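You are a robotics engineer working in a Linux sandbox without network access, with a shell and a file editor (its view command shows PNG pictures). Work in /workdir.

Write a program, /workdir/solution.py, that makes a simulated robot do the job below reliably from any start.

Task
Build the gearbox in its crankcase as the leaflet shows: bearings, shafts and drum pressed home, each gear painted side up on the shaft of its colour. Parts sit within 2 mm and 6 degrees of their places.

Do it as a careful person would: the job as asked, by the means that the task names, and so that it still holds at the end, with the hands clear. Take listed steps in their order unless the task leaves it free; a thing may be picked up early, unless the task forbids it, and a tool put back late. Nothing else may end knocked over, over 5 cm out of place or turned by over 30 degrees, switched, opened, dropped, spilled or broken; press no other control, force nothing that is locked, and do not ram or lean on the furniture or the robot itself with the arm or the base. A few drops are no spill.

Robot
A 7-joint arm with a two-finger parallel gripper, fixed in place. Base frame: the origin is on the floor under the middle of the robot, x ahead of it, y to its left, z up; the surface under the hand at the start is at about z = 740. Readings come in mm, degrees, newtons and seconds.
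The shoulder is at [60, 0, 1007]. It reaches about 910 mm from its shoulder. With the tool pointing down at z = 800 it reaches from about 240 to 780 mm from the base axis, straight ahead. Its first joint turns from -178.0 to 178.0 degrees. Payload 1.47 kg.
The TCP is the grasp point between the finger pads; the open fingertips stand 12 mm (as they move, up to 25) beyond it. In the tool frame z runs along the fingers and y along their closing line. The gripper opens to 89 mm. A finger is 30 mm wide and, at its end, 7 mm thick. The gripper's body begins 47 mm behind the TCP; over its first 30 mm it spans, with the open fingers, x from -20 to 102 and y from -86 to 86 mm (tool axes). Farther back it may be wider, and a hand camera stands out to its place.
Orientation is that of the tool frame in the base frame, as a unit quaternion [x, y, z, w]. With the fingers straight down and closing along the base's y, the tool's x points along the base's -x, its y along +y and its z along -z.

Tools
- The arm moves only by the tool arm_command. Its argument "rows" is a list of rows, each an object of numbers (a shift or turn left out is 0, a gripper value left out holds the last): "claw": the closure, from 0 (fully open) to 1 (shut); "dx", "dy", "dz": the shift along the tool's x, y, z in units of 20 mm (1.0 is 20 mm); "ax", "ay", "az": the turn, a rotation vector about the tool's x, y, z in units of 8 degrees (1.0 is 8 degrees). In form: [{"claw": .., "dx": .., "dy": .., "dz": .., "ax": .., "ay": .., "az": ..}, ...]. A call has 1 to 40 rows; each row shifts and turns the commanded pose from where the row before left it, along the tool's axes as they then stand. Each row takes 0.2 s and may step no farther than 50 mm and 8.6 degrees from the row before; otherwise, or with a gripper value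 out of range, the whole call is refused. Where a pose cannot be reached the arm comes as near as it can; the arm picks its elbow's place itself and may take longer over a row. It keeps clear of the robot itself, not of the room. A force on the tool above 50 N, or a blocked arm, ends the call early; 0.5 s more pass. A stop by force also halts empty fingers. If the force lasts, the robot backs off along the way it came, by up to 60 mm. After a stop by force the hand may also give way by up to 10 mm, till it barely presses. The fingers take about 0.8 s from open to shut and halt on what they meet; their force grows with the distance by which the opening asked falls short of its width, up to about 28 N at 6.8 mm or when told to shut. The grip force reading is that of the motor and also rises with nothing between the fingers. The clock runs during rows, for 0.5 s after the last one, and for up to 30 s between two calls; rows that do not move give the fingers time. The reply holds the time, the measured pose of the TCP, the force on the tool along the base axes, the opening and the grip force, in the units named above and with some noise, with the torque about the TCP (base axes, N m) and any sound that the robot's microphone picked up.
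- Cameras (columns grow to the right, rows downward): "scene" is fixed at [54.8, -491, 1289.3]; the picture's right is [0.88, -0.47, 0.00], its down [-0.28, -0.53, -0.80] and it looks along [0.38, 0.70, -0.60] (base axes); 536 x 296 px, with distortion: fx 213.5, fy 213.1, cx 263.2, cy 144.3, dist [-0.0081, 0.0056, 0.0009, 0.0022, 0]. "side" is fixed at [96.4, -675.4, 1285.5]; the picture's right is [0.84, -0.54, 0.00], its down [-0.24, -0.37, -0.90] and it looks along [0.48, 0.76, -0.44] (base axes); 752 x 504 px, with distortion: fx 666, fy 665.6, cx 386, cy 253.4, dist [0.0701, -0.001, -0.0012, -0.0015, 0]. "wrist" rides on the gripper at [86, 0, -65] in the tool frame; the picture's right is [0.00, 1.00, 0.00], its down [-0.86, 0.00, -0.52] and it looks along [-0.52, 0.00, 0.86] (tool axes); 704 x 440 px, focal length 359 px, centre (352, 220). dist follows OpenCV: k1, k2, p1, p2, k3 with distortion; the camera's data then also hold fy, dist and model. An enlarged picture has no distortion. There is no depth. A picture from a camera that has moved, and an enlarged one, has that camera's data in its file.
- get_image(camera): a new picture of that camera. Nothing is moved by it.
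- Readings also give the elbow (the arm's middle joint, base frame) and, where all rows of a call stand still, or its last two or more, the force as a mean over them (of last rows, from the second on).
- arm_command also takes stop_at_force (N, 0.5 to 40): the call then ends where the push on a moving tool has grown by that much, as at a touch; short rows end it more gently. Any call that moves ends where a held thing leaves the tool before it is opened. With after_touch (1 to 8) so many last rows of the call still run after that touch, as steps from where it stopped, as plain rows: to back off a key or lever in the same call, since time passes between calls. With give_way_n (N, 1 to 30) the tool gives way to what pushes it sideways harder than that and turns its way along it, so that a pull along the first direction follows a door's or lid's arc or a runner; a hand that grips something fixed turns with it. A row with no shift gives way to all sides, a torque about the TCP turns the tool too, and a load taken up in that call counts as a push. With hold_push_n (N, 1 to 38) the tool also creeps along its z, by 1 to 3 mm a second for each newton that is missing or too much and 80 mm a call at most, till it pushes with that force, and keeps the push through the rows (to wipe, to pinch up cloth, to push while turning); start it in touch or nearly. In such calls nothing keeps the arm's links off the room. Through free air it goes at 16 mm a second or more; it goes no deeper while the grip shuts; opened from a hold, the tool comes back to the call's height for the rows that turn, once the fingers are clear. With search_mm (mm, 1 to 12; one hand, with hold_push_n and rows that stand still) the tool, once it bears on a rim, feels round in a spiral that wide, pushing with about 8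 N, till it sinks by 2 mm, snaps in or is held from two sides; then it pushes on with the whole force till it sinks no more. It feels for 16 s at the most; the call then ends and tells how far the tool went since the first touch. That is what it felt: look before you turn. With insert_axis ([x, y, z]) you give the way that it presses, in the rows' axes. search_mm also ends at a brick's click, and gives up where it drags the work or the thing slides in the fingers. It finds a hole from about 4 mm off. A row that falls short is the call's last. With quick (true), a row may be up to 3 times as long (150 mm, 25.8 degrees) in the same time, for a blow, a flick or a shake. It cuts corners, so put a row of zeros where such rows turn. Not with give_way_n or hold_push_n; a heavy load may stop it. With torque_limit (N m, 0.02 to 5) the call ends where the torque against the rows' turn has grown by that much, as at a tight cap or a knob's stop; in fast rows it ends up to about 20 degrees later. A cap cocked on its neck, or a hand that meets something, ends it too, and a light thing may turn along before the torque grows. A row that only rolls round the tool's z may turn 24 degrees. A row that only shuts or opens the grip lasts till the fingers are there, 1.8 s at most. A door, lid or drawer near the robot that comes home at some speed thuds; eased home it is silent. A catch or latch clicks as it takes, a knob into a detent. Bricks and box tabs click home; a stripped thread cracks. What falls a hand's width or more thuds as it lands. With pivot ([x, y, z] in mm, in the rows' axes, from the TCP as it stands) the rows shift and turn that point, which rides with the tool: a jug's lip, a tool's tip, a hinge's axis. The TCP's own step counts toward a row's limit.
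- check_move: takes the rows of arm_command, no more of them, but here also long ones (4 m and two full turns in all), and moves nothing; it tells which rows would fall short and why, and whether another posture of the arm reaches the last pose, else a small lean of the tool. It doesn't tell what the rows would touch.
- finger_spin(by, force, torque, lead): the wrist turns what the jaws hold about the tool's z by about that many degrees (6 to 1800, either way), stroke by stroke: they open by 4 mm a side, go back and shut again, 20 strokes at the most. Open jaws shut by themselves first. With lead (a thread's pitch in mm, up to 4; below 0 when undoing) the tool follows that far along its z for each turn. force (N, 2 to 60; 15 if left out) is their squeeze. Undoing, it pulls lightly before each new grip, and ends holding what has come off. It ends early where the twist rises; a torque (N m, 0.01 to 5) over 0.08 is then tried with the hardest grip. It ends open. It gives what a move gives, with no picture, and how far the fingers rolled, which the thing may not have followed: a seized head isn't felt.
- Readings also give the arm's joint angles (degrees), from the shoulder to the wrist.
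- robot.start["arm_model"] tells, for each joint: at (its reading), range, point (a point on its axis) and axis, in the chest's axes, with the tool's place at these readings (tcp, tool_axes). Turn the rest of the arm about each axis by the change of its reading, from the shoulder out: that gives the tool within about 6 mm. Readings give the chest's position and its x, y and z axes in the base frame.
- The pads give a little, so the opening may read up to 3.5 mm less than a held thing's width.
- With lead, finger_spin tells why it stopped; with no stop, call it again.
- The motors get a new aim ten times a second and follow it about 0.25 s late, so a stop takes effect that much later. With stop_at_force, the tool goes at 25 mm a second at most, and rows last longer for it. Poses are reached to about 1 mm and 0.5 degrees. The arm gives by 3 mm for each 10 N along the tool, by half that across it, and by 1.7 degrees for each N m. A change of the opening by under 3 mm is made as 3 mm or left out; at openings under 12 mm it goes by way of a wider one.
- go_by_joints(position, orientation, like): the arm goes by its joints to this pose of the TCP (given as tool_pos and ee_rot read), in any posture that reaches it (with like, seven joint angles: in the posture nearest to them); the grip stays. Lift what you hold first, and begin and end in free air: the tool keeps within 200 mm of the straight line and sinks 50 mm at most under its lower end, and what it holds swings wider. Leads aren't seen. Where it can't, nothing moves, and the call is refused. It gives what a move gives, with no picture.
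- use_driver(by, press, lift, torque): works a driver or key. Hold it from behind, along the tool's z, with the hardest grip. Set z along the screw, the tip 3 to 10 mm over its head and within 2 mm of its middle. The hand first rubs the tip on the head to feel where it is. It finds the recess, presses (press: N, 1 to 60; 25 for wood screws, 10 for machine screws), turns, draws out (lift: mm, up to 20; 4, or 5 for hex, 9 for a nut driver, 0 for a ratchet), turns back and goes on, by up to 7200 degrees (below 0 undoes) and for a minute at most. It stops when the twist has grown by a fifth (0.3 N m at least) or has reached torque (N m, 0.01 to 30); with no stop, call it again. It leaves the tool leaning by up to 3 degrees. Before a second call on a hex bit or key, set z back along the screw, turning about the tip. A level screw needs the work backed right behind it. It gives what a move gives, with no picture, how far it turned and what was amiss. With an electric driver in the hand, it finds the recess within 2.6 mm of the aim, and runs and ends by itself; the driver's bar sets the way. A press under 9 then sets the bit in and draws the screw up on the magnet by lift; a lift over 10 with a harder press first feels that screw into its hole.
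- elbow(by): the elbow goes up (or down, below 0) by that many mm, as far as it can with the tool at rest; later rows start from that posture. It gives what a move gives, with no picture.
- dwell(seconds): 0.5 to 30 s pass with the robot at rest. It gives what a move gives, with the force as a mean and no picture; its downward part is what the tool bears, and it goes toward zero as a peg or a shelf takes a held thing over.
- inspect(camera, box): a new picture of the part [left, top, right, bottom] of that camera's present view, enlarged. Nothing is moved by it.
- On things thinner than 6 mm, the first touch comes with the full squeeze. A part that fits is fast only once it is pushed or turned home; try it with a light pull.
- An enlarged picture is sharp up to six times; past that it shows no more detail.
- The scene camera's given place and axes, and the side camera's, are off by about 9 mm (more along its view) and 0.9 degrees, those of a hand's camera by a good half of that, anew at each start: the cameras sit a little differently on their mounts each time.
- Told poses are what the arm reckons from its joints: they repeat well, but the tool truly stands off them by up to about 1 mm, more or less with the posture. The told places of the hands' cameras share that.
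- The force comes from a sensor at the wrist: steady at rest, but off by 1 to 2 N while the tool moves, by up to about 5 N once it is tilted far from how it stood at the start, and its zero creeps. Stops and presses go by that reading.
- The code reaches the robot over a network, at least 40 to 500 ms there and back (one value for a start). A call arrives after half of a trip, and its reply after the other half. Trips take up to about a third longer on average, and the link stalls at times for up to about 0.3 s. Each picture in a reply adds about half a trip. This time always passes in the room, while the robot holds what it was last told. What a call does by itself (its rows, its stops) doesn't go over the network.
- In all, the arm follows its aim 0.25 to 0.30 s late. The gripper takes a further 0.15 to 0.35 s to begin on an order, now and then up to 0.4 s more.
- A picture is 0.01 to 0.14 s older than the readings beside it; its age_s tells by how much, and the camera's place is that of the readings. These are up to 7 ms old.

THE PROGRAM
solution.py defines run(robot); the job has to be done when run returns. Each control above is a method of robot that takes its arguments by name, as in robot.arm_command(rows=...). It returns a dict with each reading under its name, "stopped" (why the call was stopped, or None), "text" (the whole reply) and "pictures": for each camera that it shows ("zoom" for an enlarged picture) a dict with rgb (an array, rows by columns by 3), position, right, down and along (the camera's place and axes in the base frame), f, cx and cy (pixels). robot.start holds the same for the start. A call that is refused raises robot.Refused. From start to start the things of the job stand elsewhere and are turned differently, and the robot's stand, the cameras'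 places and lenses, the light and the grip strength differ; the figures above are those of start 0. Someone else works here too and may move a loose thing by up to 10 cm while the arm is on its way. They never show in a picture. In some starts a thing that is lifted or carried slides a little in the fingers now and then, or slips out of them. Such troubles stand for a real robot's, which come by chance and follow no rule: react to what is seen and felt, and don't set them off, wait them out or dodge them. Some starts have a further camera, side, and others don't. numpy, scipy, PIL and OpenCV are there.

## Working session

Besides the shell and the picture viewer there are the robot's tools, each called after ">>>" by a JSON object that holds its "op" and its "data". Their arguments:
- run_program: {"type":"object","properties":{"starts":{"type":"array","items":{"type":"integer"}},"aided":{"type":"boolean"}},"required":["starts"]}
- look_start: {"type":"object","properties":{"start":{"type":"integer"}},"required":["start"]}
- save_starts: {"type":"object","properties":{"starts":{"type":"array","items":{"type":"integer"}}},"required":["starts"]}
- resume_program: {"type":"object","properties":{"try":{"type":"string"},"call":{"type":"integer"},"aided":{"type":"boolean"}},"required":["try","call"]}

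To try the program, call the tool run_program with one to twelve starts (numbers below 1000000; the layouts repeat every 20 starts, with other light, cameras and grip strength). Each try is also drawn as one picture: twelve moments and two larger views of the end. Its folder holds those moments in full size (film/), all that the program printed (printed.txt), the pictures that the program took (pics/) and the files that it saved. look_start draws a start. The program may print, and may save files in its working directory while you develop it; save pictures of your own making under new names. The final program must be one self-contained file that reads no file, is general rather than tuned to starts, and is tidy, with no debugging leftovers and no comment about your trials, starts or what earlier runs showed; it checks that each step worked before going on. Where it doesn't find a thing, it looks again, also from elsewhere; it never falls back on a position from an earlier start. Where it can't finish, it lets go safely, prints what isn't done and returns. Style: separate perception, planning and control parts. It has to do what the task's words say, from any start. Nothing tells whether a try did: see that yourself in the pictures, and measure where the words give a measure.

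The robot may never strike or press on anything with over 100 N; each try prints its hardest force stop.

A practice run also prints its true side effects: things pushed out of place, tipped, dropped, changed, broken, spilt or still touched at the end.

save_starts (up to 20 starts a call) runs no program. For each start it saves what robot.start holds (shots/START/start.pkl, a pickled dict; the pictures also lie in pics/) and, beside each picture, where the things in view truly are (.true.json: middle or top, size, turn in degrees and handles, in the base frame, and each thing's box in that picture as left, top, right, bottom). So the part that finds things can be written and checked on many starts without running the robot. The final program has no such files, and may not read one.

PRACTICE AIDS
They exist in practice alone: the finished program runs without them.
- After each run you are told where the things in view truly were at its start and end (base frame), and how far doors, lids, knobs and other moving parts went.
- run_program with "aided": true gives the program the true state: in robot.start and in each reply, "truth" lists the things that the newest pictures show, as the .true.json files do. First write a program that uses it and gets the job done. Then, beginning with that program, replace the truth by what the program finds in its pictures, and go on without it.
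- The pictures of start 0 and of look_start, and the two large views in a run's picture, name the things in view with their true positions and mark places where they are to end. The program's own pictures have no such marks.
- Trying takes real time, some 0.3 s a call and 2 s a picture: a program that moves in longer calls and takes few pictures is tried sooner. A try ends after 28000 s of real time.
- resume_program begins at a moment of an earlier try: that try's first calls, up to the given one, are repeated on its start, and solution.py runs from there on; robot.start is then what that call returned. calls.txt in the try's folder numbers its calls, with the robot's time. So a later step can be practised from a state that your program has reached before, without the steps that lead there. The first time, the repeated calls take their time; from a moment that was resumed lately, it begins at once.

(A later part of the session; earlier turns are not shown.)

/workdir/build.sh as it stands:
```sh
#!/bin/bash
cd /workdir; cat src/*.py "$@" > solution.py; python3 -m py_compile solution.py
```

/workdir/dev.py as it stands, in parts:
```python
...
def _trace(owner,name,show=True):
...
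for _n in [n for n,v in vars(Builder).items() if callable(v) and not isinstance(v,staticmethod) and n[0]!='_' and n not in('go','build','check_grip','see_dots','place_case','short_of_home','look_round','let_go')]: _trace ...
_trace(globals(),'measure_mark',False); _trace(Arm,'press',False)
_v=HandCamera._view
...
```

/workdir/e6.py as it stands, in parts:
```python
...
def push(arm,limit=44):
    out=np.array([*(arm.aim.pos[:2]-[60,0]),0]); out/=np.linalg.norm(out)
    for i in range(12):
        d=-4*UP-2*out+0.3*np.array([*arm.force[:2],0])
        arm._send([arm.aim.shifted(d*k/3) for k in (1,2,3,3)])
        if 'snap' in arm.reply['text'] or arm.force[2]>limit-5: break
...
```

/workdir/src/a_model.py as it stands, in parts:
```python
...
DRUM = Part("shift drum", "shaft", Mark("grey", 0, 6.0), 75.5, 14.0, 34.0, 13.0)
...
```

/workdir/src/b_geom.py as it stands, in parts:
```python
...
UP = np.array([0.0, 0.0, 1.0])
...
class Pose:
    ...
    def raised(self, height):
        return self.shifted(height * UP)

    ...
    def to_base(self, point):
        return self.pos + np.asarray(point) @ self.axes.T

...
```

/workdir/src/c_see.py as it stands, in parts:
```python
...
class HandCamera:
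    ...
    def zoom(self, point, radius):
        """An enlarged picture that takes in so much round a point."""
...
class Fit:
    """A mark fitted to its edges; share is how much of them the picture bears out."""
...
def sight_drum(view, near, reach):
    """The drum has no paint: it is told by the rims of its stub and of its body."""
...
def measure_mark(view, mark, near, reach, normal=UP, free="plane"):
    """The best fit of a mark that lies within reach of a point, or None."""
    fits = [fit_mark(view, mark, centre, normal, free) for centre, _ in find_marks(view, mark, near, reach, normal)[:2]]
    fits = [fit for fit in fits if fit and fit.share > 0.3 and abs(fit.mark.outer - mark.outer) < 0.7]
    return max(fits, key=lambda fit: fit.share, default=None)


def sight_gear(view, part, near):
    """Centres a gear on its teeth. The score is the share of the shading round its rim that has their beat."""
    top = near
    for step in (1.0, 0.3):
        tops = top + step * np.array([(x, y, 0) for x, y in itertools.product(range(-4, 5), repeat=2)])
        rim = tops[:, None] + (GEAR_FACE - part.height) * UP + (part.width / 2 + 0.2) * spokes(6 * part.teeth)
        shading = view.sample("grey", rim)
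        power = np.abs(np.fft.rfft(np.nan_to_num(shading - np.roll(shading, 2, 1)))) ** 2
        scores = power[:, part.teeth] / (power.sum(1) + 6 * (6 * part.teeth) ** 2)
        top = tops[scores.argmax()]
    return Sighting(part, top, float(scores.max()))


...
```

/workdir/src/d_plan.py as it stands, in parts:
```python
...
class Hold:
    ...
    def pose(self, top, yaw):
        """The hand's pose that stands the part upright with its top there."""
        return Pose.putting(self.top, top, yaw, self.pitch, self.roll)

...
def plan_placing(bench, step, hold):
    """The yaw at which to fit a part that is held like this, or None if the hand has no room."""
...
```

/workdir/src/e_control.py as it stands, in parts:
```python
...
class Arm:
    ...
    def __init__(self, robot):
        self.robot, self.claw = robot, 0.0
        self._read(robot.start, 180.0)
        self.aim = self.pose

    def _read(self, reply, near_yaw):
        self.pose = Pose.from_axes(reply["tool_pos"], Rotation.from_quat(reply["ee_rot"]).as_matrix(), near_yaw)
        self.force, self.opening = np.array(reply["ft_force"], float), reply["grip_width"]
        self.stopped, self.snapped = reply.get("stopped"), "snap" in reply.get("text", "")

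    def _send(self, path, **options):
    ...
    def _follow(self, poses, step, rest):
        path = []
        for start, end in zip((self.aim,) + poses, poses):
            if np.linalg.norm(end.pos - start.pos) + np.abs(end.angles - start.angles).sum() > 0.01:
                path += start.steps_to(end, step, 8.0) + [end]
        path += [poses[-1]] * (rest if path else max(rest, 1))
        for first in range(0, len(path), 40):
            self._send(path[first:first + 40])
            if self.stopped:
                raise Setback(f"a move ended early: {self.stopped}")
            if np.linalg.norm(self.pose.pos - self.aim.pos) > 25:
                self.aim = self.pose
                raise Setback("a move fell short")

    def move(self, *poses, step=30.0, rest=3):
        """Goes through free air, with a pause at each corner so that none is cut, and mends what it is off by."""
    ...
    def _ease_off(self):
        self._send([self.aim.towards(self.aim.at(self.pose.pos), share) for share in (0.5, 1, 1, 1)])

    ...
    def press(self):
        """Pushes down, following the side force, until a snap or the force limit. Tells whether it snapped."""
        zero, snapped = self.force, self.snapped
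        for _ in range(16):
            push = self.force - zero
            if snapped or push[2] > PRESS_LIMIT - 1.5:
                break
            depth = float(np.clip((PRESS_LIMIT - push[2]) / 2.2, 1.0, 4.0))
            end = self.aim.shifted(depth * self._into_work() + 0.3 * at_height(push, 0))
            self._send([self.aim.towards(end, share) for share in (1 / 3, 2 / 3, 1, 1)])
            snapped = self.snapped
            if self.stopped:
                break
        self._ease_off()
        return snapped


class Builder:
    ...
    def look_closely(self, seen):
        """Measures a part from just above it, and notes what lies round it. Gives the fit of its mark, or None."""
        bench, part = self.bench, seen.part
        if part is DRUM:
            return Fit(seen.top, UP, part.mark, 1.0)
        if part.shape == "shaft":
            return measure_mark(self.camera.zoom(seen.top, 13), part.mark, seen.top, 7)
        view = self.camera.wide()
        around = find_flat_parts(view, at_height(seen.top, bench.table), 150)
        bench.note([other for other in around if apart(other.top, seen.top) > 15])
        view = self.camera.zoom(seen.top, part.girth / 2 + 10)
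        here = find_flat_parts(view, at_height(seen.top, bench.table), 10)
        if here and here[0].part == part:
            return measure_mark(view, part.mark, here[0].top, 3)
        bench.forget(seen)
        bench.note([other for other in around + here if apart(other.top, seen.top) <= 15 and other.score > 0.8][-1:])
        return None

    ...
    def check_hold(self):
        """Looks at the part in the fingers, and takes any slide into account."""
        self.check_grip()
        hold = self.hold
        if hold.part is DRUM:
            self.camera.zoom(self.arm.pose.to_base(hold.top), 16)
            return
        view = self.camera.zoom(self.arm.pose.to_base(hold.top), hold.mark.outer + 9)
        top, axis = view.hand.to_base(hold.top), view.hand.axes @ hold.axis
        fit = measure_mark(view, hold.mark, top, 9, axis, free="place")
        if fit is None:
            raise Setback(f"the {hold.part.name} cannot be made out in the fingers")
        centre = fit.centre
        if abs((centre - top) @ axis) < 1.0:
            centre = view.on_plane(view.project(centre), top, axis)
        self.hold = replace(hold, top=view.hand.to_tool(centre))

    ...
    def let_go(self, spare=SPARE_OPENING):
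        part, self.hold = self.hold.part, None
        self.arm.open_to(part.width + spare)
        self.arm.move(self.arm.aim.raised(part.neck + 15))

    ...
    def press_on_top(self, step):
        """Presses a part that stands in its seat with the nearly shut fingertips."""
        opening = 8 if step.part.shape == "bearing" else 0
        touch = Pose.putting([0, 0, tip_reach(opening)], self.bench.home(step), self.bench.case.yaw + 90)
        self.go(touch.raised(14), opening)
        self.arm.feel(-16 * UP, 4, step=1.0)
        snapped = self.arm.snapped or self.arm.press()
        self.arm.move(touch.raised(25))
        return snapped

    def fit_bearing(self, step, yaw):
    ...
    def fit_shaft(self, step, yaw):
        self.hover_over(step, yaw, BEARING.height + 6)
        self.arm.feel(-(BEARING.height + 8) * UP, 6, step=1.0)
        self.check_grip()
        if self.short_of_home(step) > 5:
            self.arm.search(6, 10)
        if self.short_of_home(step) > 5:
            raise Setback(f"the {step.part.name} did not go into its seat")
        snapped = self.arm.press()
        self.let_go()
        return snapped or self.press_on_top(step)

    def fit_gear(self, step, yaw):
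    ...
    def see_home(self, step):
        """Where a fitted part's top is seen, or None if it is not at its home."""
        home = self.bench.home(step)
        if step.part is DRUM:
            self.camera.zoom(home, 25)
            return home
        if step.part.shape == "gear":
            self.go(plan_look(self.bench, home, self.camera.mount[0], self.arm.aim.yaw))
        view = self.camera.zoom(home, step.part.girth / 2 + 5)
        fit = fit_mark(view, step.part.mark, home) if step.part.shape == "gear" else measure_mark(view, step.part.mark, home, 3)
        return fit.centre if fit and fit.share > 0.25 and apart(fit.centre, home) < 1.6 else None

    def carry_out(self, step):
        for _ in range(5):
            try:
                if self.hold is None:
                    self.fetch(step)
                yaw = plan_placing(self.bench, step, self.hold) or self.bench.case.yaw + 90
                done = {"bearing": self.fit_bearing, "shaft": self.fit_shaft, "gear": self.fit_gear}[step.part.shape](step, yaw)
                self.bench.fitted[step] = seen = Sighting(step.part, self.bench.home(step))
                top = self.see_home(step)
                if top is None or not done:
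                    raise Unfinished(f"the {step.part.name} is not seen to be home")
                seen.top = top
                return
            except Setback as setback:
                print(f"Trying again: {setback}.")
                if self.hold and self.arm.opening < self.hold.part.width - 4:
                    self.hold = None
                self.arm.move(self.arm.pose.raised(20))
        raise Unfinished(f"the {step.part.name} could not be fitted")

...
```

```bash
cd /workdir && python3 - <<'P'
import re
p='src/e_control.py'; s=open(p).read()
s=s.replace('''        self.robot, self.claw = robot, 0.0
''','''        self.robot, self.claw, self.snapped = robot, 0.0, False
''')
s=s.replace('''        self.stopped, self.snapped = reply.get("stopped"), "snap" in reply.get("text", "")
''','''        self.stopped = reply.get("stopped")
        self.snapped |= "snap" in reply.get("text", "").partition("heard:")[2]
''')
s=s.replace('''        """Pushes down, following the side force, until a snap or the force limit. Tells whether it snapped."""
        zero, snapped = self.force, self.snapped
''','''        """Pushes down, following the side force, until a snap or the force limit."""
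        zero = self.force
''')
s=s.replace('''            if snapped or push[2]''','''            if self.snapped or push[2]''')
s=s.replace('''            snapped = self.snapped
            if self.stopped:
                break
        self._ease_off()
        return snapped
''','''            if self.stopped:
                break
        self._ease_off()
''')
s=s.replace('''        snapped = self.arm.snapped or self.arm.press()
        self.arm.move(touch.raised(25))
        return snapped
''','''        self.arm.press()
        self.arm.move(touch.raised(25))
        return self.arm.snapped
''')
s=s.replace('''        snapped = self.arm.press()
        self.let_go()
        return snapped or self.press_on_top(step)
''','''        self.arm.press()
        self.let_go()
        return self.arm.snapped or self.press_on_top(step)
''')
s=s.replace('''                yaw = plan_placing(self.bench, step, self.hold) or self.bench.case.yaw + 90
''','''                yaw = plan_placing(self.bench, step, self.hold) or self.bench.case.yaw + 90
                self.arm.snapped = False
''')
s=s.replace('''        if part is DRUM:
            return Fit(seen.top, UP, part.mark, 1.0)
        if part.shape == "shaft":
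            return measure_mark(self.camera.zoom(seen.top, 13), part.mark, seen.top, 7)
''','''        if part.shape == "shaft":
            return measure_shaft(self.camera.zoom(seen.top, part.girth / 2 + 8), part, seen.top, 6)
''')
s=s.replace('''        if hold.part is DRUM:
            self.camera.zoom(self.arm.pose.to_base(hold.top), 16)
            return
''','')
s=s.replace('''        if step.part is DRUM:
            self.camera.zoom(home, 25)
            return home
''','')
s=s.replace('''if step.part.shape == "gear" else measure_mark(view, step.part.mark, home, 3)''','''if step.part.shape == "gear" else measure_shaft(view, step.part, home, 3)''')
s=s.replace("view = self.camera.zoom(home, step.part.girth / 2 + 5)","view = self.camera.zoom(home, step.part.girth / 2 + 8)")
open(p,'w').write(s)
p='src/c_see.py'; s=open(p).read()
s=s.replace('''def sight_gear(view''','''def measure_shaft(view, part, near, reach):
    """The fit of the top of a shaft that stands within reach of a point, or None."""
    if part is not DRUM:
        return measure_mark(view, part.mark, near, reach)
    seen = sight_drum(view, near, reach)
    return Fit(seen.top, UP, part.mark, seen.score) if seen.score > 0.7 else None


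def sight_gear(view''')
open(p,'w').write(s)
p='dev.py'; s=open(p).read()
s=s.replace("_trace(Arm,'press',False)","_trace(globals(),'sight_drum',False)")
open(p,'w').write(s)
P
./build.sh dev.py
```

```text
(no output)
```

>>> {"op": "run_program", "data": {"starts": [52,53,54,55,56,57,58,59,60,61,62,63]}}

```text
start 52: the program ran to its end; ended at 798 s after 355 calls; force stops 0; side effects: none; picture: runs/012_start52/film.png
truly, at the start (base frame, mm): biggest yellow-ringed gear middle [775.0, 318.0, 746.0], turned -63.0 degrees; big yellow-ringed gear middle [479.0, 102.0, 746.0], turned -67.0 degrees; small yellow-ringed gear middle [714.0, 224.0, 746.0], turned -121.0 degrees; smallest yellow-ringed gear middle [612.0, 406.0, 746.0], turned -85.0 degrees; small blue-ringed gear middle [585.0, -243.0, 746.0], turned -87.0 degrees; medium blue-ringed gear middle [649.0, 228.0, 746.0], turned -96.0 degrees; big blue-ringed gear middle [757.0, -63.0, 746.0], turned -112.0 degrees; red-ringed gear middle [671.0, -296.0, 746.0], turned -102.0 degrees; gearbox bearing middle [627.0, -133.0, 745.0], turned -78.0 degrees; gearbox bearing middle [473.0, -135.0, 745.0], turned -68.0 degrees; mainshaft middle [740.0, -140.0, 793.0], turned -90.0 degrees; countershaft middle [740.0, -190.0, 787.0], turned -90.0 degrees; kick-start spindle middle [740.0, -240.0, 778.0], turned -90.0 degrees; shift drum middle [740.0, -295.0, 782.0], turned -90.0 degrees
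truly, at the end (base frame, mm): biggest yellow-ringed gear middle [635.0, 37.0, 803.0], turned -17.0 degrees; big yellow-ringed gear middle [635.0, 37.0, 815.0], turned -76.0 degrees; small yellow-ringed gear middle [635.0, 37.0, 827.0], turned -151.0 degrees; smallest yellow-ringed gear middle [635.0, 37.0, 839.0], turned -83.0 degrees; small blue-ringed gear middle [635.0, 75.0, 815.0], turned -87.0 degrees; medium blue-ringed gear middle [635.0, 75.0, 827.0], turned -97.0 degrees; big blue-ringed gear middle [635.0, 75.0, 839.0], turned -118.0 degrees; red-ringed gear middle [635.0, -5.0, 803.0], turned -67.0 degrees; gearbox bearing middle [635.0, 75.0, 790.0], turned -76.0 degrees; gearbox bearing middle [635.0, 37.0, 790.0], turned -69.0 degrees; mainshaft middle [635.0, 75.0, 834.0], turned -90.0 degrees; countershaft middle [635.0, 37.0, 828.0], turned -132.0 degrees; kick-start spindle middle [635.0, -6.0, 819.0], turned -149.0 degrees; shift drum middle [643.0, 121.0, 823.0], turned -134.0 degrees
Trying again: a move ended early: stopped in row 3: the held thing left the tool; the commanded pose is now the measured one.
The gearbox is built.

start 53: the program ran to its end; ended at 191 s after 107 calls; force stops 0; side effects: none; picture: runs/012_start53/film.png
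truly, at the start (base frame, mm): biggest yellow-ringed gear middle [677.0, 318.0, 746.0], turned -101.0 degrees; big yellow-ringed gear middle [484.0, 224.0, 746.0], turned -111.0 degrees; small yellow-ringed gear middle [691.0, 225.0, 746.0], turned -107.0 degrees; smallest yellow-ringed gear middle [644.0, 404.0, 746.0], turned -105.0 degrees; small blue-ringed gear middle [610.0, -237.0, 746.0], turned -62.0 degrees; medium blue-ringed gear middle [573.0, 209.0, 746.0], turned -107.0 degrees; big blue-ringed gear middle [661.0, -104.0, 746.0], turned -64.0 degrees; red-ringed gear middle [675.0, -312.0, 746.0], turned -81.0 degrees; gearbox bearing middle [584.0, -139.0, 745.0], turned -98.0 degrees; gearbox bearing middle [535.0, -208.0, 745.0], turned -73.0 degrees; mainshaft middle [740.0, -140.0, 793.0], turned -90.0 degrees; countershaft middle [740.0, -190.0, 787.0], turned -90.0 degrees; kick-start spindle middle [740.0, -240.0, 778.0], turned -90.0 degrees; shift drum middle [740.0, -295.0, 782.0], turned -90.0 degrees
truly, at the end (base frame, mm): biggest yellow-ringed gear middle [677.0, 318.0, 746.0], turned -101.0 degrees; big yellow-ringed gear middle [484.0, 224.0, 746.0], turned -111.0 degrees; small yellow-ringed gear middle [691.0, 225.0, 746.0], turned -107.0 degrees; smallest yellow-ringed gear middle [644.0, 404.0, 746.0], turned -105.0 degrees; small blue-ringed gear middle [610.0, -237.0, 746.0], turned -62.0 degrees; medium blue-ringed gear middle [573.0, 209.0, 746.0], turned -107.0 degrees; big blue-ringed gear middle [661.0, -104.0, 746.0], turned -64.0 degrees; red-ringed gear middle [675.0, -312.0, 746.0], turned -81.0 degrees; gearbox bearing middle [635.0, 75.0, 790.0], turned -99.0 degrees; gearbox bearing middle [605.0, -42.0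, 802.0], turned -65.0 degrees; mainshaft middle [740.0, -140.0, 793.0], turned -90.0 degrees; countershaft middle [740.0, -190.0, 787.0], turned -90.0 degrees; kick-start spindle middle [740.0, -240.0, 778.0], turned -90.0 degrees; shift drum middle [740.0, -295.0, 782.0], turned -90.0 degrees
Trying again: a move ended early: stopped in row 11: the held thing left the tool; the commanded pose is now the measured one.
Stopped: the bearing was not found. Not fitted: bearing, mainshaft, countershaft, yellow gear with 37 teeth, yellow gear with 32 teeth, yellow gear with 28 teeth, yellow gear with 24 teeth, blue gear with 18 teeth, blue gear with 22 teeth, blue gear with 26 teeth, kick-start spindle, red gear with 20 teeth, shift drum.

start 54: the program ran to its end; ended at 146 s after 72 calls; force stops 0; side effects: none; picture: runs/012_start54/film.png
truly, at the start (base frame, mm): biggest yellow-ringed gear middle [687.0, 376.0, 746.0], turned -80.0 degrees; big yellow-ringed gear middle [546.0, 205.0, 746.0], turned -88.0 degrees; small yellow-ringed gear middle [631.0, 240.0, 746.0], turned -113.0 degrees; smallest yellow-ringed gear middle [528.0, 283.0, 746.0], turned -77.0 degrees; small blue-ringed gear middle [541.0, -122.0, 746.0], turned -80.0 degrees; medium blue-ringed gear middle [596.0, 318.0, 746.0], turned -74.0 degrees; big blue-ringed gear middle [536.0, -50.0, 746.0], turned -82.0 degrees; red-ringed gear middle [562.0, -308.0, 746.0], turned -83.0 degrees; gearbox bearing middle [714.0, -30.0, 745.0], turned -89.0 degrees; gearbox bearing middle [505.0, -199.0, 745.0], turned -53.0 degrees; mainshaft middle [740.0, -140.0, 793.0], turned -90.0 degrees; countershaft middle [740.0, -190.0, 787.0], turned -90.0 degrees; kick-start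 spindle middle [740.0, -240.0, 778.0], turned -90.0 degrees; shift drum middle [740.0, -295.0, 782.0], turned -90.0 degrees
truly, at the end (base frame, mm): biggest yellow-ringed gear middle [687.0, 376.0, 746.0], turned -80.0 degrees; big yellow-ringed gear middle [546.0, 205.0, 746.0], turned -88.0 degrees; small yellow-ringed gear middle [631.0, 240.0, 746.0], turned -113.0 degrees; smallest yellow-ringed gear middle [528.0, 283.0, 746.0], turned -77.0 degrees; small blue-ringed gear middle [541.0, -122.0, 746.0], turned -80.0 degrees; medium blue-ringed gear middle [596.0, 318.0, 746.0], turned -74.0 degrees; big blue-ringed gear middle [536.0, -50.0, 746.0], turned -82.0 degrees; red-ringed gear middle [562.0, -308.0, 746.0], turned -83.0 degrees; gearbox bearing middle [635.0, 75.0, 800.0], turned -164.0 degrees; gearbox bearing middle [635.0, 75.0, 790.0], turned -67.0 degrees; mainshaft middle [740.0, -140.0, 793.0], turned -90.0 degrees; countershaft middle [740.0, -190.0, 787.0], turned -90.0 degrees; kick-start spindle middle [740.0, -240.0, 778.0], turned -90.0 degrees; shift drum middle [740.0, -295.0, 782.0], turned -90.0 degrees
Trying again: a move ended early: stopped in row 19: the held thing left the tool; the commanded pose is now the measured one.
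Stopped: the bearing is not seen to be home. Not fitted: bearing, mainshaft, countershaft, yellow gear with 37 teeth, yellow gear with 32 teeth, yellow gear with 28 teeth, yellow gear with 24 teeth, blue gear with 18 teeth, blue gear with 22 teeth, blue gear with 26 teeth, kick-start spindle, red gear with 20 teeth, shift drum.

start 55: the program ran to its end; ended at 619 s after 305 calls; force stops 0; side effects: none; picture: runs/012_start55/film.png
truly, at the start (base frame, mm): biggest yellow-ringed gear middle [715.0, 366.0, 746.0], turned -94.0 degrees; big yellow-ringed gear middle [465.0, 144.0, 746.0], turned -91.0 degrees; small yellow-ringed gear middle [657.0, 236.0, 746.0], turned -118.0 degrees; smallest yellow-ringed gear middle [509.0, 379.0, 746.0], turned -96.0 degrees; small blue-ringed gear middle [667.0, -196.0, 746.0], turned -84.0 degrees; medium blue-ringed gear middle [489.0, 204.0, 746.0], turned -75.0 degrees; big blue-ringed gear middle [643.0, -116.0, 746.0], turned -65.0 degrees; red-ringed gear middle [654.0, -317.0, 746.0], turned -76.0 degrees; gearbox bearing middle [536.0, -98.0, 745.0], turned -116.0 degrees; gearbox bearing middle [563.0, -200.0, 745.0], turned -88.0 degrees; mainshaft middle [740.0, -140.0, 793.0], turned -90.0 degrees; countershaft middle [740.0, -190.0, 787.0], turned -90.0 degrees; kick-start spindle middle [740.0, -240.0, 778.0], turned -90.0 degrees; shift drum middle [740.0, -295.0, 782.0], turned -90.0 degrees
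truly, at the end (base frame, mm): biggest yellow-ringed gear middle [635.0, 37.0, 803.0], turned -64.0 degrees; big yellow-ringed gear middle [635.0, 38.0, 815.0], turned -90.0 degrees; small yellow-ringed gear middle [635.0, 38.0, 827.0], turned -118.0 degrees; smallest yellow-ringed gear middle [635.0, 38.0, 839.0], turned -96.0 degrees; small blue-ringed gear middle [635.0, 75.0, 815.0], turned -83.0 degrees; medium blue-ringed gear middle [635.0, 75.0, 827.0], turned -75.0 degrees; big blue-ringed gear middle [635.0, 75.0, 839.0], turned -66.0 degrees; red-ringed gear middle [635.0, -5.0, 803.0], turned -58.0 degrees; gearbox bearing middle [635.0, 37.0, 790.0], turned -115.0 degrees; gearbox bearing middle [635.0, 75.0, 790.0], turned -89.0 degrees; mainshaft middle [635.0, 75.0, 834.0], turned -90.0 degrees; countershaft middle [635.0, 38.0, 828.0], turned -138.0 degrees; kick-start spindle middle [635.0, -5.0, 819.0], turned -149.0 degrees; shift drum middle [643.0, 121.0, 823.0], turned -132.0 degrees; leaflet middle [890.0, 29.0, 873.0], turned -82.0 degrees
The gearbox is built.

start 56: the program ran to its end; ended at 608 s after 306 calls; force stops 0; side effects: none; picture: runs/012_start56/film.png
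truly, at the start (base frame, mm): biggest yellow-ringed gear middle [802.0, 191.0, 746.0], turned -127.0 degrees; big yellow-ringed gear middle [512.0, 137.0, 746.0], turned -77.0 degrees; small yellow-ringed gear middle [692.0, 236.0, 746.0], turned -85.0 degrees; smallest yellow-ringed gear middle [527.0, 313.0, 746.0], turned -108.0 degrees; small blue-ringed gear middle [671.0, -141.0, 746.0], turned -91.0 degrees; medium blue-ringed gear middle [607.0, 237.0, 746.0], turned -86.0 degrees; big blue-ringed gear middle [741.0, -34.0, 746.0], turned -78.0 degrees; red-ringed gear middle [533.0, -279.0, 746.0], turned -92.0 degrees; gearbox bearing middle [612.0, -134.0, 745.0], turned -109.0 degrees; gearbox bearing middle [562.0, -217.0, 745.0], turned -66.0 degrees; mainshaft middle [740.0, -140.0, 793.0], turned -90.0 degrees; countershaft middle [740.0, -190.0, 787.0], turned -90.0 degrees; kick-start spindle middle [740.0, -240.0, 778.0], turned -90.0 degrees; shift drum middle [740.0, -295.0, 782.0], turned -90.0 degrees
truly, at the end (base frame, mm): biggest yellow-ringed gear middle [635.0, 38.0, 803.0], turned -38.0 degrees; big yellow-ringed gear middle [635.0, 38.0, 815.0], turned -106.0 degrees; small yellow-ringed gear middle [635.0, 38.0, 827.0], turned -85.0 degrees; smallest yellow-ringed gear middle [635.0, 37.0, 839.0], turned -108.0 degrees; small blue-ringed gear middle [635.0, 75.0, 815.0], turned -92.0 degrees; medium blue-ringed gear middle [635.0, 75.0, 827.0], turned -86.0 degrees; big blue-ringed gear middle [635.0, 75.0, 839.0], turned -120.0 degrees; red-ringed gear middle [635.0, -5.0, 803.0], turned -92.0 degrees; gearbox bearing middle [635.0, 38.0, 790.0], turned -107.0 degrees; gearbox bearing middle [635.0, 75.0, 790.0], turned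 -67.0 degrees; mainshaft middle [635.0, 75.0, 834.0], turned -90.0 degrees; countershaft middle [635.0, 38.0, 828.0], turned -132.0 degrees; kick-start spindle middle [635.0, -5.0, 819.0], turned -144.0 degrees; shift drum middle [590.0, 236.0, 778.0], turned -108.0 degrees
Trying again: the shift drum cannot be made out in the fingers.
Trying again: the shift drum cannot be made out in the fingers.
Trying again: the shift drum cannot be made out in the fingers.
Trying again: the shift drum cannot be made out in the fingers.
Trying again: the shift drum cannot be made out in the fingers.
Stopped: the shift drum could not be fitted. Not fitted: shift drum.

start 57: the program ran to its end; ended at 598 s after 317 calls; force stops 0; side effects: none; picture: runs/012_start57/film.png
truly, at the start (base frame, mm): biggest yellow-ringed gear middle [663.0, 311.0, 746.0], turned -112.0 degrees; big yellow-ringed gear middle [522.0, 136.0, 746.0], turned -81.0 degrees; small yellow-ringed gear middle [780.0, 133.0, 746.0], turned -101.0 degrees; smallest yellow-ringed gear middle [550.0, 257.0, 746.0], turned -56.0 degrees; small blue-ringed gear middle [635.0, -198.0, 746.0], turned -97.0 degrees; medium blue-ringed gear middle [733.0, 198.0, 746.0], turned -56.0 degrees; big blue-ringed gear middle [668.0, -142.0, 746.0], turned -68.0 degrees; red-ringed gear middle [640.0, -247.0, 746.0], turned -83.0 degrees; gearbox bearing middle [566.0, -87.0, 745.0], turned -103.0 degrees; gearbox bearing middle [570.0, -166.0, 745.0], turned -79.0 degrees; mainshaft middle [740.0, -140.0, 793.0], turned -90.0 degrees; countershaft middle [740.0, -190.0, 787.0], turned -90.0 degrees; kick-start spindle middle [740.0, -240.0, 778.0], turned -90.0 degrees; shift drum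 middle [740.0, -295.0, 782.0], turned -90.0 degrees
truly, at the end (base frame, mm): biggest yellow-ringed gear middle [635.0, 38.0, 803.0], turned -111.0 degrees; big yellow-ringed gear middle [635.0, 38.0, 815.0], turned -129.0 degrees; small yellow-ringed gear middle [635.0, 37.0, 827.0], turned 174.0 degrees; smallest yellow-ringed gear middle [635.0, 37.0, 839.0], turned -56.0 degrees; small blue-ringed gear middle [635.0, 75.0, 815.0], turned -102.0 degrees; medium blue-ringed gear middle [635.0, 75.0, 827.0], turned -56.0 degrees; big blue-ringed gear middle [635.0, 75.0, 839.0], turned -69.0 degrees; red-ringed gear middle [635.0, -5.0, 803.0], turned -83.0 degrees; gearbox bearing middle [635.0, 37.0, 790.0], turned -105.0 degrees; gearbox bearing middle [635.0, 75.0, 790.0], turned -77.0 degrees; mainshaft middle [635.0, 75.0, 834.0], turned -90.0 degrees; countershaft middle [635.0, 37.0, 828.0], turned -156.0 degrees; kick-start spindle middle [635.0, -6.0, 819.0], turned -114.0 degrees; shift drum middle [643.0, 121.0, 823.0], turned -133.0 degrees
The gearbox is built.

start 58: the program ran to its end; ended at 622 s after 314 calls; force stops 0; side effects: none; picture: runs/012_start58/film.png
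truly, at the start (base frame, mm): biggest yellow-ringed gear middle [709.0, 325.0, 746.0], turned -90.0 degrees; big yellow-ringed gear middle [498.0, 118.0, 746.0], turned -112.0 degrees; small yellow-ringed gear middle [641.0, 212.0, 746.0], turned -94.0 degrees; smallest yellow-ringed gear middle [503.0, 376.0, 746.0], turned -128.0 degrees; small blue-ringed gear middle [681.0, -191.0, 746.0], turned -91.0 degrees; medium blue-ringed gear middle [464.0, 191.0, 746.0], turned -114.0 degrees; big blue-ringed gear middle [679.0, -90.0, 746.0], turned -66.0 degrees; red-ringed gear middle [684.0, -305.0, 746.0], turned -104.0 degrees; gearbox bearing middle [487.0, -118.0, 745.0], turned -115.0 degrees; gearbox bearing middle [566.0, -164.0, 745.0], turned -64.0 degrees; mainshaft middle [740.0, -140.0, 793.0], turned -90.0 degrees; countershaft middle [740.0, -190.0, 787.0], turned -90.0 degrees; kick-start spindle middle [740.0, -240.0, 778.0], turned -90.0 degrees; shift drum middle [740.0, -295.0, 782.0], turned -90.0 degrees
truly, at the end (base frame, mm): biggest yellow-ringed gear middle [635.0, 37.0, 803.0], turned -46.0 degrees; big yellow-ringed gear middle [635.0, 37.0, 815.0], turned -148.0 degrees; small yellow-ringed gear middle [635.0, 37.0, 827.0], turned -95.0 degrees; smallest yellow-ringed gear middle [635.0, 38.0, 839.0], turned -128.0 degrees; small blue-ringed gear middle [635.0, 75.0, 815.0], turned -19.0 degrees; medium blue-ringed gear middle [635.0, 75.0, 827.0], turned -113.0 degrees; big blue-ringed gear middle [635.0, 75.0, 839.0], turned -74.0 degrees; red-ringed gear middle [635.0, -6.0, 803.0], turned -32.0 degrees; gearbox bearing middle [635.0, 37.0, 790.0], turned -114.0 degrees; gearbox bearing middle [635.0, 75.0, 790.0], turned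 -64.0 degrees; mainshaft middle [635.0, 75.0, 834.0], turned -90.0 degrees; countershaft middle [635.0, 37.0, 828.0], turned -132.0 degrees; kick-start spindle middle [635.0, -6.0, 819.0], turned -144.0 degrees; shift drum middle [643.0, 121.0, 823.0], turned -132.0 degrees; leaflet middle [877.0, 91.0, 873.0], turned -87.0 degrees
The gearbox is built.

start 59: the program ran to its end; ended at 608 s after 296 calls; force stops 0; side effects: none; picture: runs/012_start59/film.png
truly, at the start (base frame, mm): biggest yellow-ringed gear middle [713.0, 362.0, 746.0], turned -55.0 degrees; big yellow-ringed gear middle [596.0, 233.0, 746.0], turned -112.0 degrees; small yellow-ringed gear middle [730.0, 110.0, 746.0], turned -83.0 degrees; smallest yellow-ringed gear middle [591.0, 404.0, 746.0], turned -112.0 degrees; small blue-ringed gear middle [601.0, -115.0, 746.0], turned -114.0 degrees; medium blue-ringed gear middle [706.0, 289.0, 746.0], turned -87.0 degrees; big blue-ringed gear middle [666.0, -126.0, 746.0], turned -70.0 degrees; red-ringed gear middle [561.0, -246.0, 746.0], turned -124.0 degrees; gearbox bearing middle [487.0, -28.0, 745.0], turned -82.0 degrees; gearbox bearing middle [468.0, -92.0, 745.0], turned -95.0 degrees; mainshaft middle [740.0, -140.0, 793.0], turned -90.0 degrees; countershaft middle [740.0, -190.0, 787.0], turned -90.0 degrees; kick-start spindle middle [740.0, -240.0, 778.0], turned -90.0 degrees; shift drum middle [740.0, -295.0, 782.0], turned -90.0 degrees
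truly, at the end (base frame, mm): biggest yellow-ringed gear middle [635.0, 37.0, 803.0], turned -25.0 degrees; big yellow-ringed gear middle [635.0, 37.0, 815.0], turned -111.0 degrees; small yellow-ringed gear middle [635.0, 37.0, 827.0], turned -173.0 degrees; smallest yellow-ringed gear middle [635.0, 37.0, 839.0], turned -106.0 degrees; small blue-ringed gear middle [635.0, 75.0, 815.0], turned -113.0 degrees; medium blue-ringed gear middle [635.0, 75.0, 827.0], turned -86.0 degrees; big blue-ringed gear middle [617.0, -114.0, 746.0], turned -104.0 degrees; red-ringed gear middle [561.0, -246.0, 746.0], turned -124.0 degrees; gearbox bearing middle [635.0, 75.0, 790.0], turned -78.0 degrees; gearbox bearing middle [635.0, 37.0, 790.0], turned -96.0 degrees; mainshaft middle [635.0, 75.0, 834.0], turned -90.0 degrees; countershaft middle [635.0, 37.0, 828.0], turned -139.0 degrees; kick-start spindle middle [740.0, -240.0, 778.0], turned -90.0 degrees; shift drum middle [740.0, -295.0, 782.0], turned -90.0 degrees
Trying again: a move ended early: stopped in row 4: the held thing left the tool; the commanded pose is now the measured one.
Stopped: the blue gear with 26 teeth was not found. Not fitted: blue gear with 26 teeth, kick-start spindle, red gear with 20 teeth, shift drum.

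start 60: the program ran to its end; ended at 634 s after 313 calls; force stops 0; side effects: none; picture: runs/012_start60/film.png
truly, at the start (base frame, mm): biggest yellow-ringed gear middle [729.0, 323.0, 746.0], turned -121.0 degrees; big yellow-ringed gear middle [517.0, 132.0, 746.0], turned -128.0 degrees; small yellow-ringed gear middle [585.0, 210.0, 746.0], turned -95.0 degrees; smallest yellow-ringed gear middle [510.0, 366.0, 746.0], turned -124.0 degrees; small blue-ringed gear middle [609.0, -93.0, 746.0], turned -81.0 degrees; medium blue-ringed gear middle [538.0, 280.0, 746.0], turned -55.0 degrees; big blue-ringed gear middle [532.0, -48.0, 746.0], turned -76.0 degrees; red-ringed gear middle [676.0, -320.0, 746.0], turned -88.0 degrees; gearbox bearing middle [686.0, -114.0, 745.0], turned -112.0 degrees; gearbox bearing middle [452.0, -139.0, 745.0], turned -71.0 degrees; mainshaft middle [740.0, -140.0, 793.0], turned -90.0 degrees; countershaft middle [740.0, -190.0, 787.0], turned -90.0 degrees; kick-start spindle middle [740.0, -240.0, 778.0], turned -90.0 degrees; shift drum middle [740.0, -295.0, 782.0], turned -90.0 degrees
truly, at the end (base frame, mm): biggest yellow-ringed gear middle [635.0, 37.0, 803.0], turned -91.0 degrees; big yellow-ringed gear middle [635.0, 37.0, 815.0], turned -164.0 degrees; small yellow-ringed gear middle [635.0, 37.0, 827.0], turned -96.0 degrees; smallest yellow-ringed gear middle [635.0, 37.0, 839.0], turned -125.0 degrees; small blue-ringed gear middle [635.0, 75.0, 815.0], turned -80.0 degrees; medium blue-ringed gear middle [635.0, 75.0, 827.0], turned -55.0 degrees; big blue-ringed gear middle [635.0, 75.0, 839.0], turned -46.0 degrees; red-ringed gear middle [635.0, -6.0, 803.0], turned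 -46.0 degrees; gearbox bearing middle [635.0, 75.0, 790.0], turned 9.0 degrees; gearbox bearing middle [635.0, 37.0, 790.0], turned -73.0 degrees; mainshaft middle [635.0, 75.0, 834.0], turned -90.0 degrees; countershaft middle [635.0, 37.0, 828.0], turned -138.0 degrees; kick-start spindle middle [635.0, -6.0, 819.0], turned -144.0 degrees; shift drum middle [643.0, 121.0, 823.0], turned -124.0 degrees
The gearbox is built.

start 61: the program ran to its end; ended at 620 s after 324 calls; force stops 0; side effects: none; picture: runs/012_start61/film.png
truly, at the start (base frame, mm): biggest yellow-ringed gear middle [689.0, 371.0, 746.0], turned -70.0 degrees; big yellow-ringed gear middle [538.0, 172.0, 746.0], turned -69.0 degrees; small yellow-ringed gear middle [680.0, 266.0, 746.0], turned -81.0 degrees; smallest yellow-ringed gear middle [571.0, 387.0, 746.0], turned -97.0 degrees; small blue-ringed gear middle [636.0, -168.0, 746.0], turned -77.0 degrees; medium blue-ringed gear middle [528.0, 327.0, 746.0], turned -110.0 degrees; big blue-ringed gear middle [656.0, -99.0, 746.0], turned -108.0 degrees; red-ringed gear middle [527.0, -192.0, 746.0], turned -105.0 degrees; gearbox bearing middle [526.0, -116.0, 745.0], turned -59.0 degrees; gearbox bearing middle [606.0, -233.0, 745.0], turned -97.0 degrees; mainshaft middle [740.0, -140.0, 793.0], turned -90.0 degrees; countershaft middle [740.0, -190.0, 787.0], turned -90.0 degrees; kick-start spindle middle [740.0, -240.0, 778.0], turned -90.0 degrees; shift drum middle [740.0, -295.0, 782.0], turned -90.0 degrees
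truly, at the end (base frame, mm): biggest yellow-ringed gear middle [635.0, 37.0, 803.0], turned -45.0 degrees; big yellow-ringed gear middle [635.0, 37.0, 815.0], turned -87.0 degrees; small yellow-ringed gear middle [635.0, 38.0, 827.0], turned -80.0 degrees; smallest yellow-ringed gear middle [635.0, 38.0, 839.0], turned -98.0 degrees; small blue-ringed gear middle [635.0, 75.0, 815.0], turned -76.0 degrees; medium blue-ringed gear middle [635.0, 75.0, 827.0], turned -106.0 degrees; big blue-ringed gear middle [635.0, 75.0, 839.0], turned -106.0 degrees; red-ringed gear middle [635.0, -5.0, 803.0], turned -105.0 degrees; gearbox bearing middle [635.0, 37.0, 790.0], turned -58.0 degrees; gearbox bearing middle [635.0, 75.0, 790.0], turned -99.0 degrees; mainshaft middle [635.0, 75.0, 834.0], turned -90.0 degrees; countershaft middle [635.0, 37.0, 828.0], turned -120.0 degrees; kick-start spindle middle [635.0, -5.0, 819.0], turned -138.0 degrees; shift drum middle [643.0, 121.0, 823.0], turned -124.0 degrees
The gearbox is built.

start 62: the program ran to its end; ended at 838 s after 385 calls; force stops 0; side effects: none; picture: runs/012_start62/film.png
truly, at the start (base frame, mm): biggest yellow-ringed gear middle [767.0, 352.0, 746.0], turned -85.0 degrees; big yellow-ringed gear middle [459.0, 119.0, 746.0], turned -63.0 degrees; small yellow-ringed gear middle [667.0, 211.0, 746.0], turned -90.0 degrees; smallest yellow-ringed gear middle [530.0, 287.0, 746.0], turned -100.0 degrees; small blue-ringed gear middle [582.0, -133.0, 746.0], turned -84.0 degrees; medium blue-ringed gear middle [666.0, 293.0, 746.0], turned -74.0 degrees; big blue-ringed gear middle [657.0, -102.0, 746.0], turned -93.0 degrees; red-ringed gear middle [546.0, -281.0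, 746.0], turned -73.0 degrees; gearbox bearing middle [518.0, -147.0, 745.0], turned -111.0 degrees; gearbox bearing middle [479.0, -80.0, 745.0], turned -62.0 degrees; mainshaft middle [740.0, -140.0, 793.0], turned -90.0 degrees; countershaft middle [740.0, -190.0, 787.0], turned -90.0 degrees; kick-start spindle middle [740.0, -240.0, 778.0], turned -90.0 degrees; shift drum middle [740.0, -295.0, 782.0], turned -90.0 degrees
truly, at the end (base frame, mm): biggest yellow-ringed gear middle [635.0, 38.0, 803.0], turned -42.0 degrees; big yellow-ringed gear middle [635.0, 38.0, 815.0], turned -64.0 degrees; small yellow-ringed gear middle [635.0, 38.0, 827.0], turned -90.0 degrees; smallest yellow-ringed gear middle [635.0, 37.0, 839.0], turned -100.0 degrees; small blue-ringed gear middle [635.0, 75.0, 815.0], turned -83.0 degrees; medium blue-ringed gear middle [635.0, 75.0, 827.0], turned -75.0 degrees; big blue-ringed gear middle [635.0, 75.0, 839.0], turned -93.0 degrees; red-ringed gear middle [635.0, -5.0, 803.0], turned -74.0 degrees; gearbox bearing middle [635.0, 38.0, 790.0], turned -109.0 degrees; gearbox bearing middle [635.0, 75.0, 790.0], turned -62.0 degrees; mainshaft middle [635.0, 75.0, 834.0], turned -61.0 degrees; countershaft middle [635.0, 38.0, 828.0], turned -14.0 degrees; kick-start spindle middle [635.0, -5.0, 819.0], turned -114.0 degrees; shift drum middle [643.0, 121.0, 823.0], turned -139.0 degrees; leaflet middle [873.0, -43.0, 873.0], turned -89.0 degrees
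Trying again: a move ended early: stopped in row 3: the held thing left the tool; the commanded pose is now the measured one.
Trying again: a move ended early: stopped in row 6: the held thing left the tool; the commanded pose is now the measured one.
Trying again: the yellow gear with 28 teeth left the fingers.
The gearbox is built.

start 63: the program ran to its end; ended at 221 s after 130 calls; force stops 0; side effects: none; picture: runs/012_start63/film.png
truly, at the start (base frame, mm): biggest yellow-ringed gear middle [816.0, 198.0, 746.0], turned -86.0 degrees; big yellow-ringed gear middle [562.0, 241.0, 746.0], turned -124.0 degrees; small yellow-ringed gear middle [707.0, 258.0, 746.0], turned -70.0 degrees; smallest yellow-ringed gear middle [567.0, 424.0, 746.0], turned -100.0 degrees; small blue-ringed gear middle [645.0, -181.0, 746.0], turned -97.0 degrees; medium blue-ringed gear middle [496.0, 323.0, 746.0], turned -86.0 degrees; big blue-ringed gear middle [670.0, -129.0, 746.0], turned -88.0 degrees; red-ringed gear middle [667.0, -316.0, 746.0], turned -108.0 degrees; gearbox bearing middle [590.0, -121.0, 745.0], turned -65.0 degrees; gearbox bearing middle [527.0, -70.0, 745.0], turned -119.0 degrees; mainshaft middle [740.0, -140.0, 793.0], turned -90.0 degrees; countershaft middle [740.0, -190.0, 787.0], turned -90.0 degrees; kick-start spindle middle [740.0, -240.0, 778.0], turned -90.0 degrees; shift drum middle [740.0, -295.0, 782.0], turned -90.0 degrees
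truly, at the end (base frame, mm): biggest yellow-ringed gear middle [816.0, 198.0, 746.0], turned -86.0 degrees; big yellow-ringed gear middle [562.0, 241.0, 746.0], turned -124.0 degrees; small yellow-ringed gear middle [707.0, 258.0, 746.0], turned -70.0 degrees; smallest yellow-ringed gear middle [567.0, 424.0, 746.0], turned -100.0 degrees; small blue-ringed gear middle [645.0, -181.0, 746.0], turned -97.0 degrees; medium blue-ringed gear middle [496.0, 323.0, 746.0], turned -86.0 degrees; big blue-ringed gear middle [670.0, -129.0, 746.0], turned -88.0 degrees; red-ringed gear middle [667.0, -316.0, 746.0], turned -108.0 degrees; gearbox bearing middle [635.0, 75.0, 790.0], turned -65.0 degrees; gearbox bearing middle [635.0, 37.0, 790.0], turned -112.0 degrees; mainshaft middle [740.0, -140.0, 793.0], turned -115.0 degrees; countershaft middle [740.0, -190.0, 787.0], turned -90.0 degrees; kick-start spindle middle [740.0, -240.0, 778.0], turned -90.0 degrees; shift drum middle [740.0, -295.0, 782.0], turned -90.0 degrees
Trying again: a move ended early: stopped in row 3: the held thing left the tool; the commanded pose is now the measured one.
Stopped: the mainshaft was not found. Not fitted: mainshaft, countershaft, yellow gear with 37 teeth, yellow gear with 32 teeth, yellow gear with 28 teeth, yellow gear with 24 teeth, blue gear with 18 teeth, blue gear with 22 teeth, blue gear with 26 teeth, kick-start spindle, red gear with 20 teeth, shift drum.
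```

```bash
cd /workdir; ./sum.sh runs/012_* | cut -c1-250; for s in 52 53 54 59 62 63; do echo "== $s"; grep -B4 "left the tool;\|left the fingers'" runs/012_start$s/log.txt | grep "^  #\|^> " | cut -c1-150; done
```

```text
== runs/012_start52
   yellow32>yellow MISS TAKE_STOCK p0.0 !Setback('a move ended early: stopped in row 3: the held thing left the tool; the commanded pose is now the mea TAKE_STOCK p0.0 d(-0.0 0.2 0.0 0)
   steps 14 searches 1
== runs/012_start53
   bearing>yellow p0.0 !Setback('a move ended early: stopped in row 11: the held thing left the tool; the commanded pose is now the me TAKE_STOCK TAKE_STOCK TAKE_STOCK !Unfinished('the bearing was not found')
   steps 2 searches 0
== runs/012_start54
   bearing>blue p0.0 !Setback('a move ended early: stopped in row 19: the held thing left the tool; the commanded pose is now the me p0.0 d(0.2 -0.1 0.0 0) search[0.0,0.7,-1.6] snap@23.3 NOTHOME !Unfinished('the bearing is not seen to be home')
   steps 1 searches 1
== runs/012_start55
   bearing>blue MISS p0.0 d(0.3 -0.0 0.0 0) snap@19.8
   steps 14 searches 3
== runs/012_start56
   shift drum>drum p-10.0 !Setback('the shift drum cannot be made out in the fingers') !Unfinished('the shift drum could not be fitted') PARK
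   steps 14 searches 0
== runs/012_start57
   countershaft>yellow p-2.0 d(-0.7 -0.2 8.4 0) snap@12.1
   steps 14 searches 2
== runs/012_start58
   steps 14 searches 4
== runs/012_start59
   blue26>blue p0.0 !Setback('a move ended early: stopped in row 4: the held thing left the tool; the commanded pose is now the mea TAKE_STOCK TAKE_STOCK TAKE_STOCK !Unfinished('the blue gear with 26 teeth was not found')
   steps 11 searches 3
== runs/012_start60
   yellow32>yellow p0.0 d(1.1 -0.2 0.0 0)
   steps 14 searches 1
== runs/012_start61
   steps 14 searches 4
== runs/012_start62
   yellow37>yellow !Setback('a move ended early: stopped in row 3: the held thing left the tool; the commanded pose is now the mea TAKE_STOCK p22.0 d(0.8 0.3 -0.3 0)
   yellow32>yellow p0.0 thud@0.0 !Setback('a move ended early: stopped in row 6: the held thing left the tool; the commanded pose is now the mea TAKE_STOCK p0.0 d(0.2 0.2 0.0 0)
   yellow28>yellow !Setback('the yellow gear with 28 teeth left the fingers') TAKE_STOCK p0.0 d(0.0 0.2 0.0 0)
   steps 14 searches 2
== runs/012_start63
   mainshaft>blue !Setback('a move ended early: stopped in row 3: the held thing left the tool; the commanded pose is now the mea TAKE_STOCK TAKE_STOCK TAKE_STOCK !Unfinished('the mainshaft was not found')
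   steps 3 searches 0
== 52
  #173 379 arm  n3 P[487.9,175.1,810.6][90.2,-0.1,-0.1] F [0.1,-0.2,-1.0] w 46.80 
> fit_gear  yellow32>yellow 89.81
> hover_over  yellow32>yellow 89.81 66.80
  #174 380 arm  n18 P[488.3,174.8,890.7][90.3,0.3,-0.0] F [0.1,-0.2,0.3] w 17.60 stopped in row 3: the held thing left the tool; the commanded pose is
== 53
  #65 121 arm  n3 P[536.0,-207.6,814.3][90.0,0.2,0.0] F [0.1,0.0,-0.7] w 31.20 
> fit_bearing  bearing>yellow 90.00
> hover_over  bearing>yellow 90.00 11.50
  #66 124 arm  n18 P[621.6,4.1,845.3][90.0,0.1,0.1] F [-0.1,-0.2,-0.4] w 0.00 stopped in row 11: the held thing left the tool; the commanded pose is n
== 54
  #40 74 arm  n3 P[505.9,-199.6,814.5][90.0,0.2,0.1] F [0.4,0.4,-0.2] w 31.60 
> fit_bearing  bearing>blue 89.86
> hover_over  bearing>blue 89.86 11.50
  #41 78 arm  n20 P[635.3,75.1,830.0][89.8,0.2,0.0] F [0.0,0.2,0.3] w 0.00 stopped in row 19: the held thing left the tool; the commanded pose is now 
== 59
  #254 530 arm  n3 P[666.5,-125.1,810.8][89.9,-0.2,-0.0] F [0.0,0.4,-0.7] w 38.10 
> fit_gear  blue26>blue 90.00
> hover_over  blue26>blue 90.00 54.60
  #255 532 arm  n19 P[666.0,-125.1,904.5][89.8,-0.1,0.2] F [0.2,-0.2,-0.4] w 19.20 stopped in row 4: the held thing left the tool; the commanded pose 
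== 62
  #136 301 arm  n5 P[766.6,352.3,786.1][42.1,20.0,-0.0] F [-0.2,-0.1,-0.2] w 65.30  mean force: [-0.01, -0.08, -0.32]
  #137 303 arm stop_a=6 n5 P[767.2,352.5,768.2][42.1,20.0,-0.0] F [-0.2,-0.4,0.0] w 65.30 
  #138 305 arm  n4 P[767.2,352.3,768.2][42.1,20.0,-0.0] F [-0.1,-0.5,0.1] w 54.70  mean force: [-0.08, -0.52, 0.0]
  #139 308 arm stop_a=15 n6 P[767.1,352.5,781.8][42.1,20.0,-0.0] F [0.2,-0.2,-1.4] w 54.70 
  #140 309 arm  n3 P[767.1,352.5,813.0][42.1,20.0,-0.0] F [-0.5,-0.4,-0.1] w 36.70 stopped in row 3: the held thing left the tool; the commanded pose 
  #179 396 arm  n3 P[457.9,119.2,810.1][90.2,-0.2,0.0] F [0.0,-0.2,-1.2] w 47.60 
> fit_gear  yellow32>yellow 90.00
> hover_over  yellow32>yellow 90.00 66.80
  #180 398 arm  n18 P[462.7,118.0,921.5][90.1,0.2,0.1] F [0.2,0.1,0.0] w 35.50 stopped in row 6: the held thing left the tool; the commanded pose is n
  #214 470 arm  n5 P[666.1,212.1,783.3][90.2,-0.1,-0.2] F [-0.3,-0.2,0.2] w 51.70  mean force: [-0.03, -0.32, -0.19]
  #215 472 arm stop_a=6 n5 P[665.4,211.6,765.0][90.2,-0.2,-0.2] F [-0.1,0.1,0.0] w 51.70 
  #216 474 arm  n4 P[665.6,211.7,765.4][90.2,-0.1,-0.2] F [-0.6,0.2,-0.1] w 41.70  mean force: [-0.23, -0.02, 0.1]
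  #217 476 arm stop_a=15 n6 P[666.2,212.1,779.4][90.2,-0.1,-0.2] F [-0.1,-0.2,-0.4] w 30.80 stopped in row 6: the held thing left the tool; the comman
== 63
  #85 150 arm  n5 P[739.7,-140.3,875.5][89.9,0.2,0.0] F [-0.1,-0.2,0.1] w 22.30  mean force: [-0.02, -0.19, -0.03]
  #86 152 arm stop_a=6 n9 P[740.2,-140.1,839.1][89.9,0.2,0.1] F [0.0,-0.2,0.4] w 22.30 
  #87 154 arm  n4 P[740.2,-140.1,839.3][89.9,0.2,0.1] F [0.1,-0.1,0.4] w 11.20  mean force: [-0.01, -0.16, 0.36]
  #88 156 arm stop_a=15 n6 P[740.4,-140.6,853.4][89.9,0.2,0.0] F [0.0,-0.3,-1.1] w 11.20 
  #89 157 arm  n3 P[740.0,-140.0,884.1][89.9,0.2,0.1] F [0.1,-0.5,0.2] w 0.00 stopped in row 3: the held thing left the tool; the commanded pose is no
```

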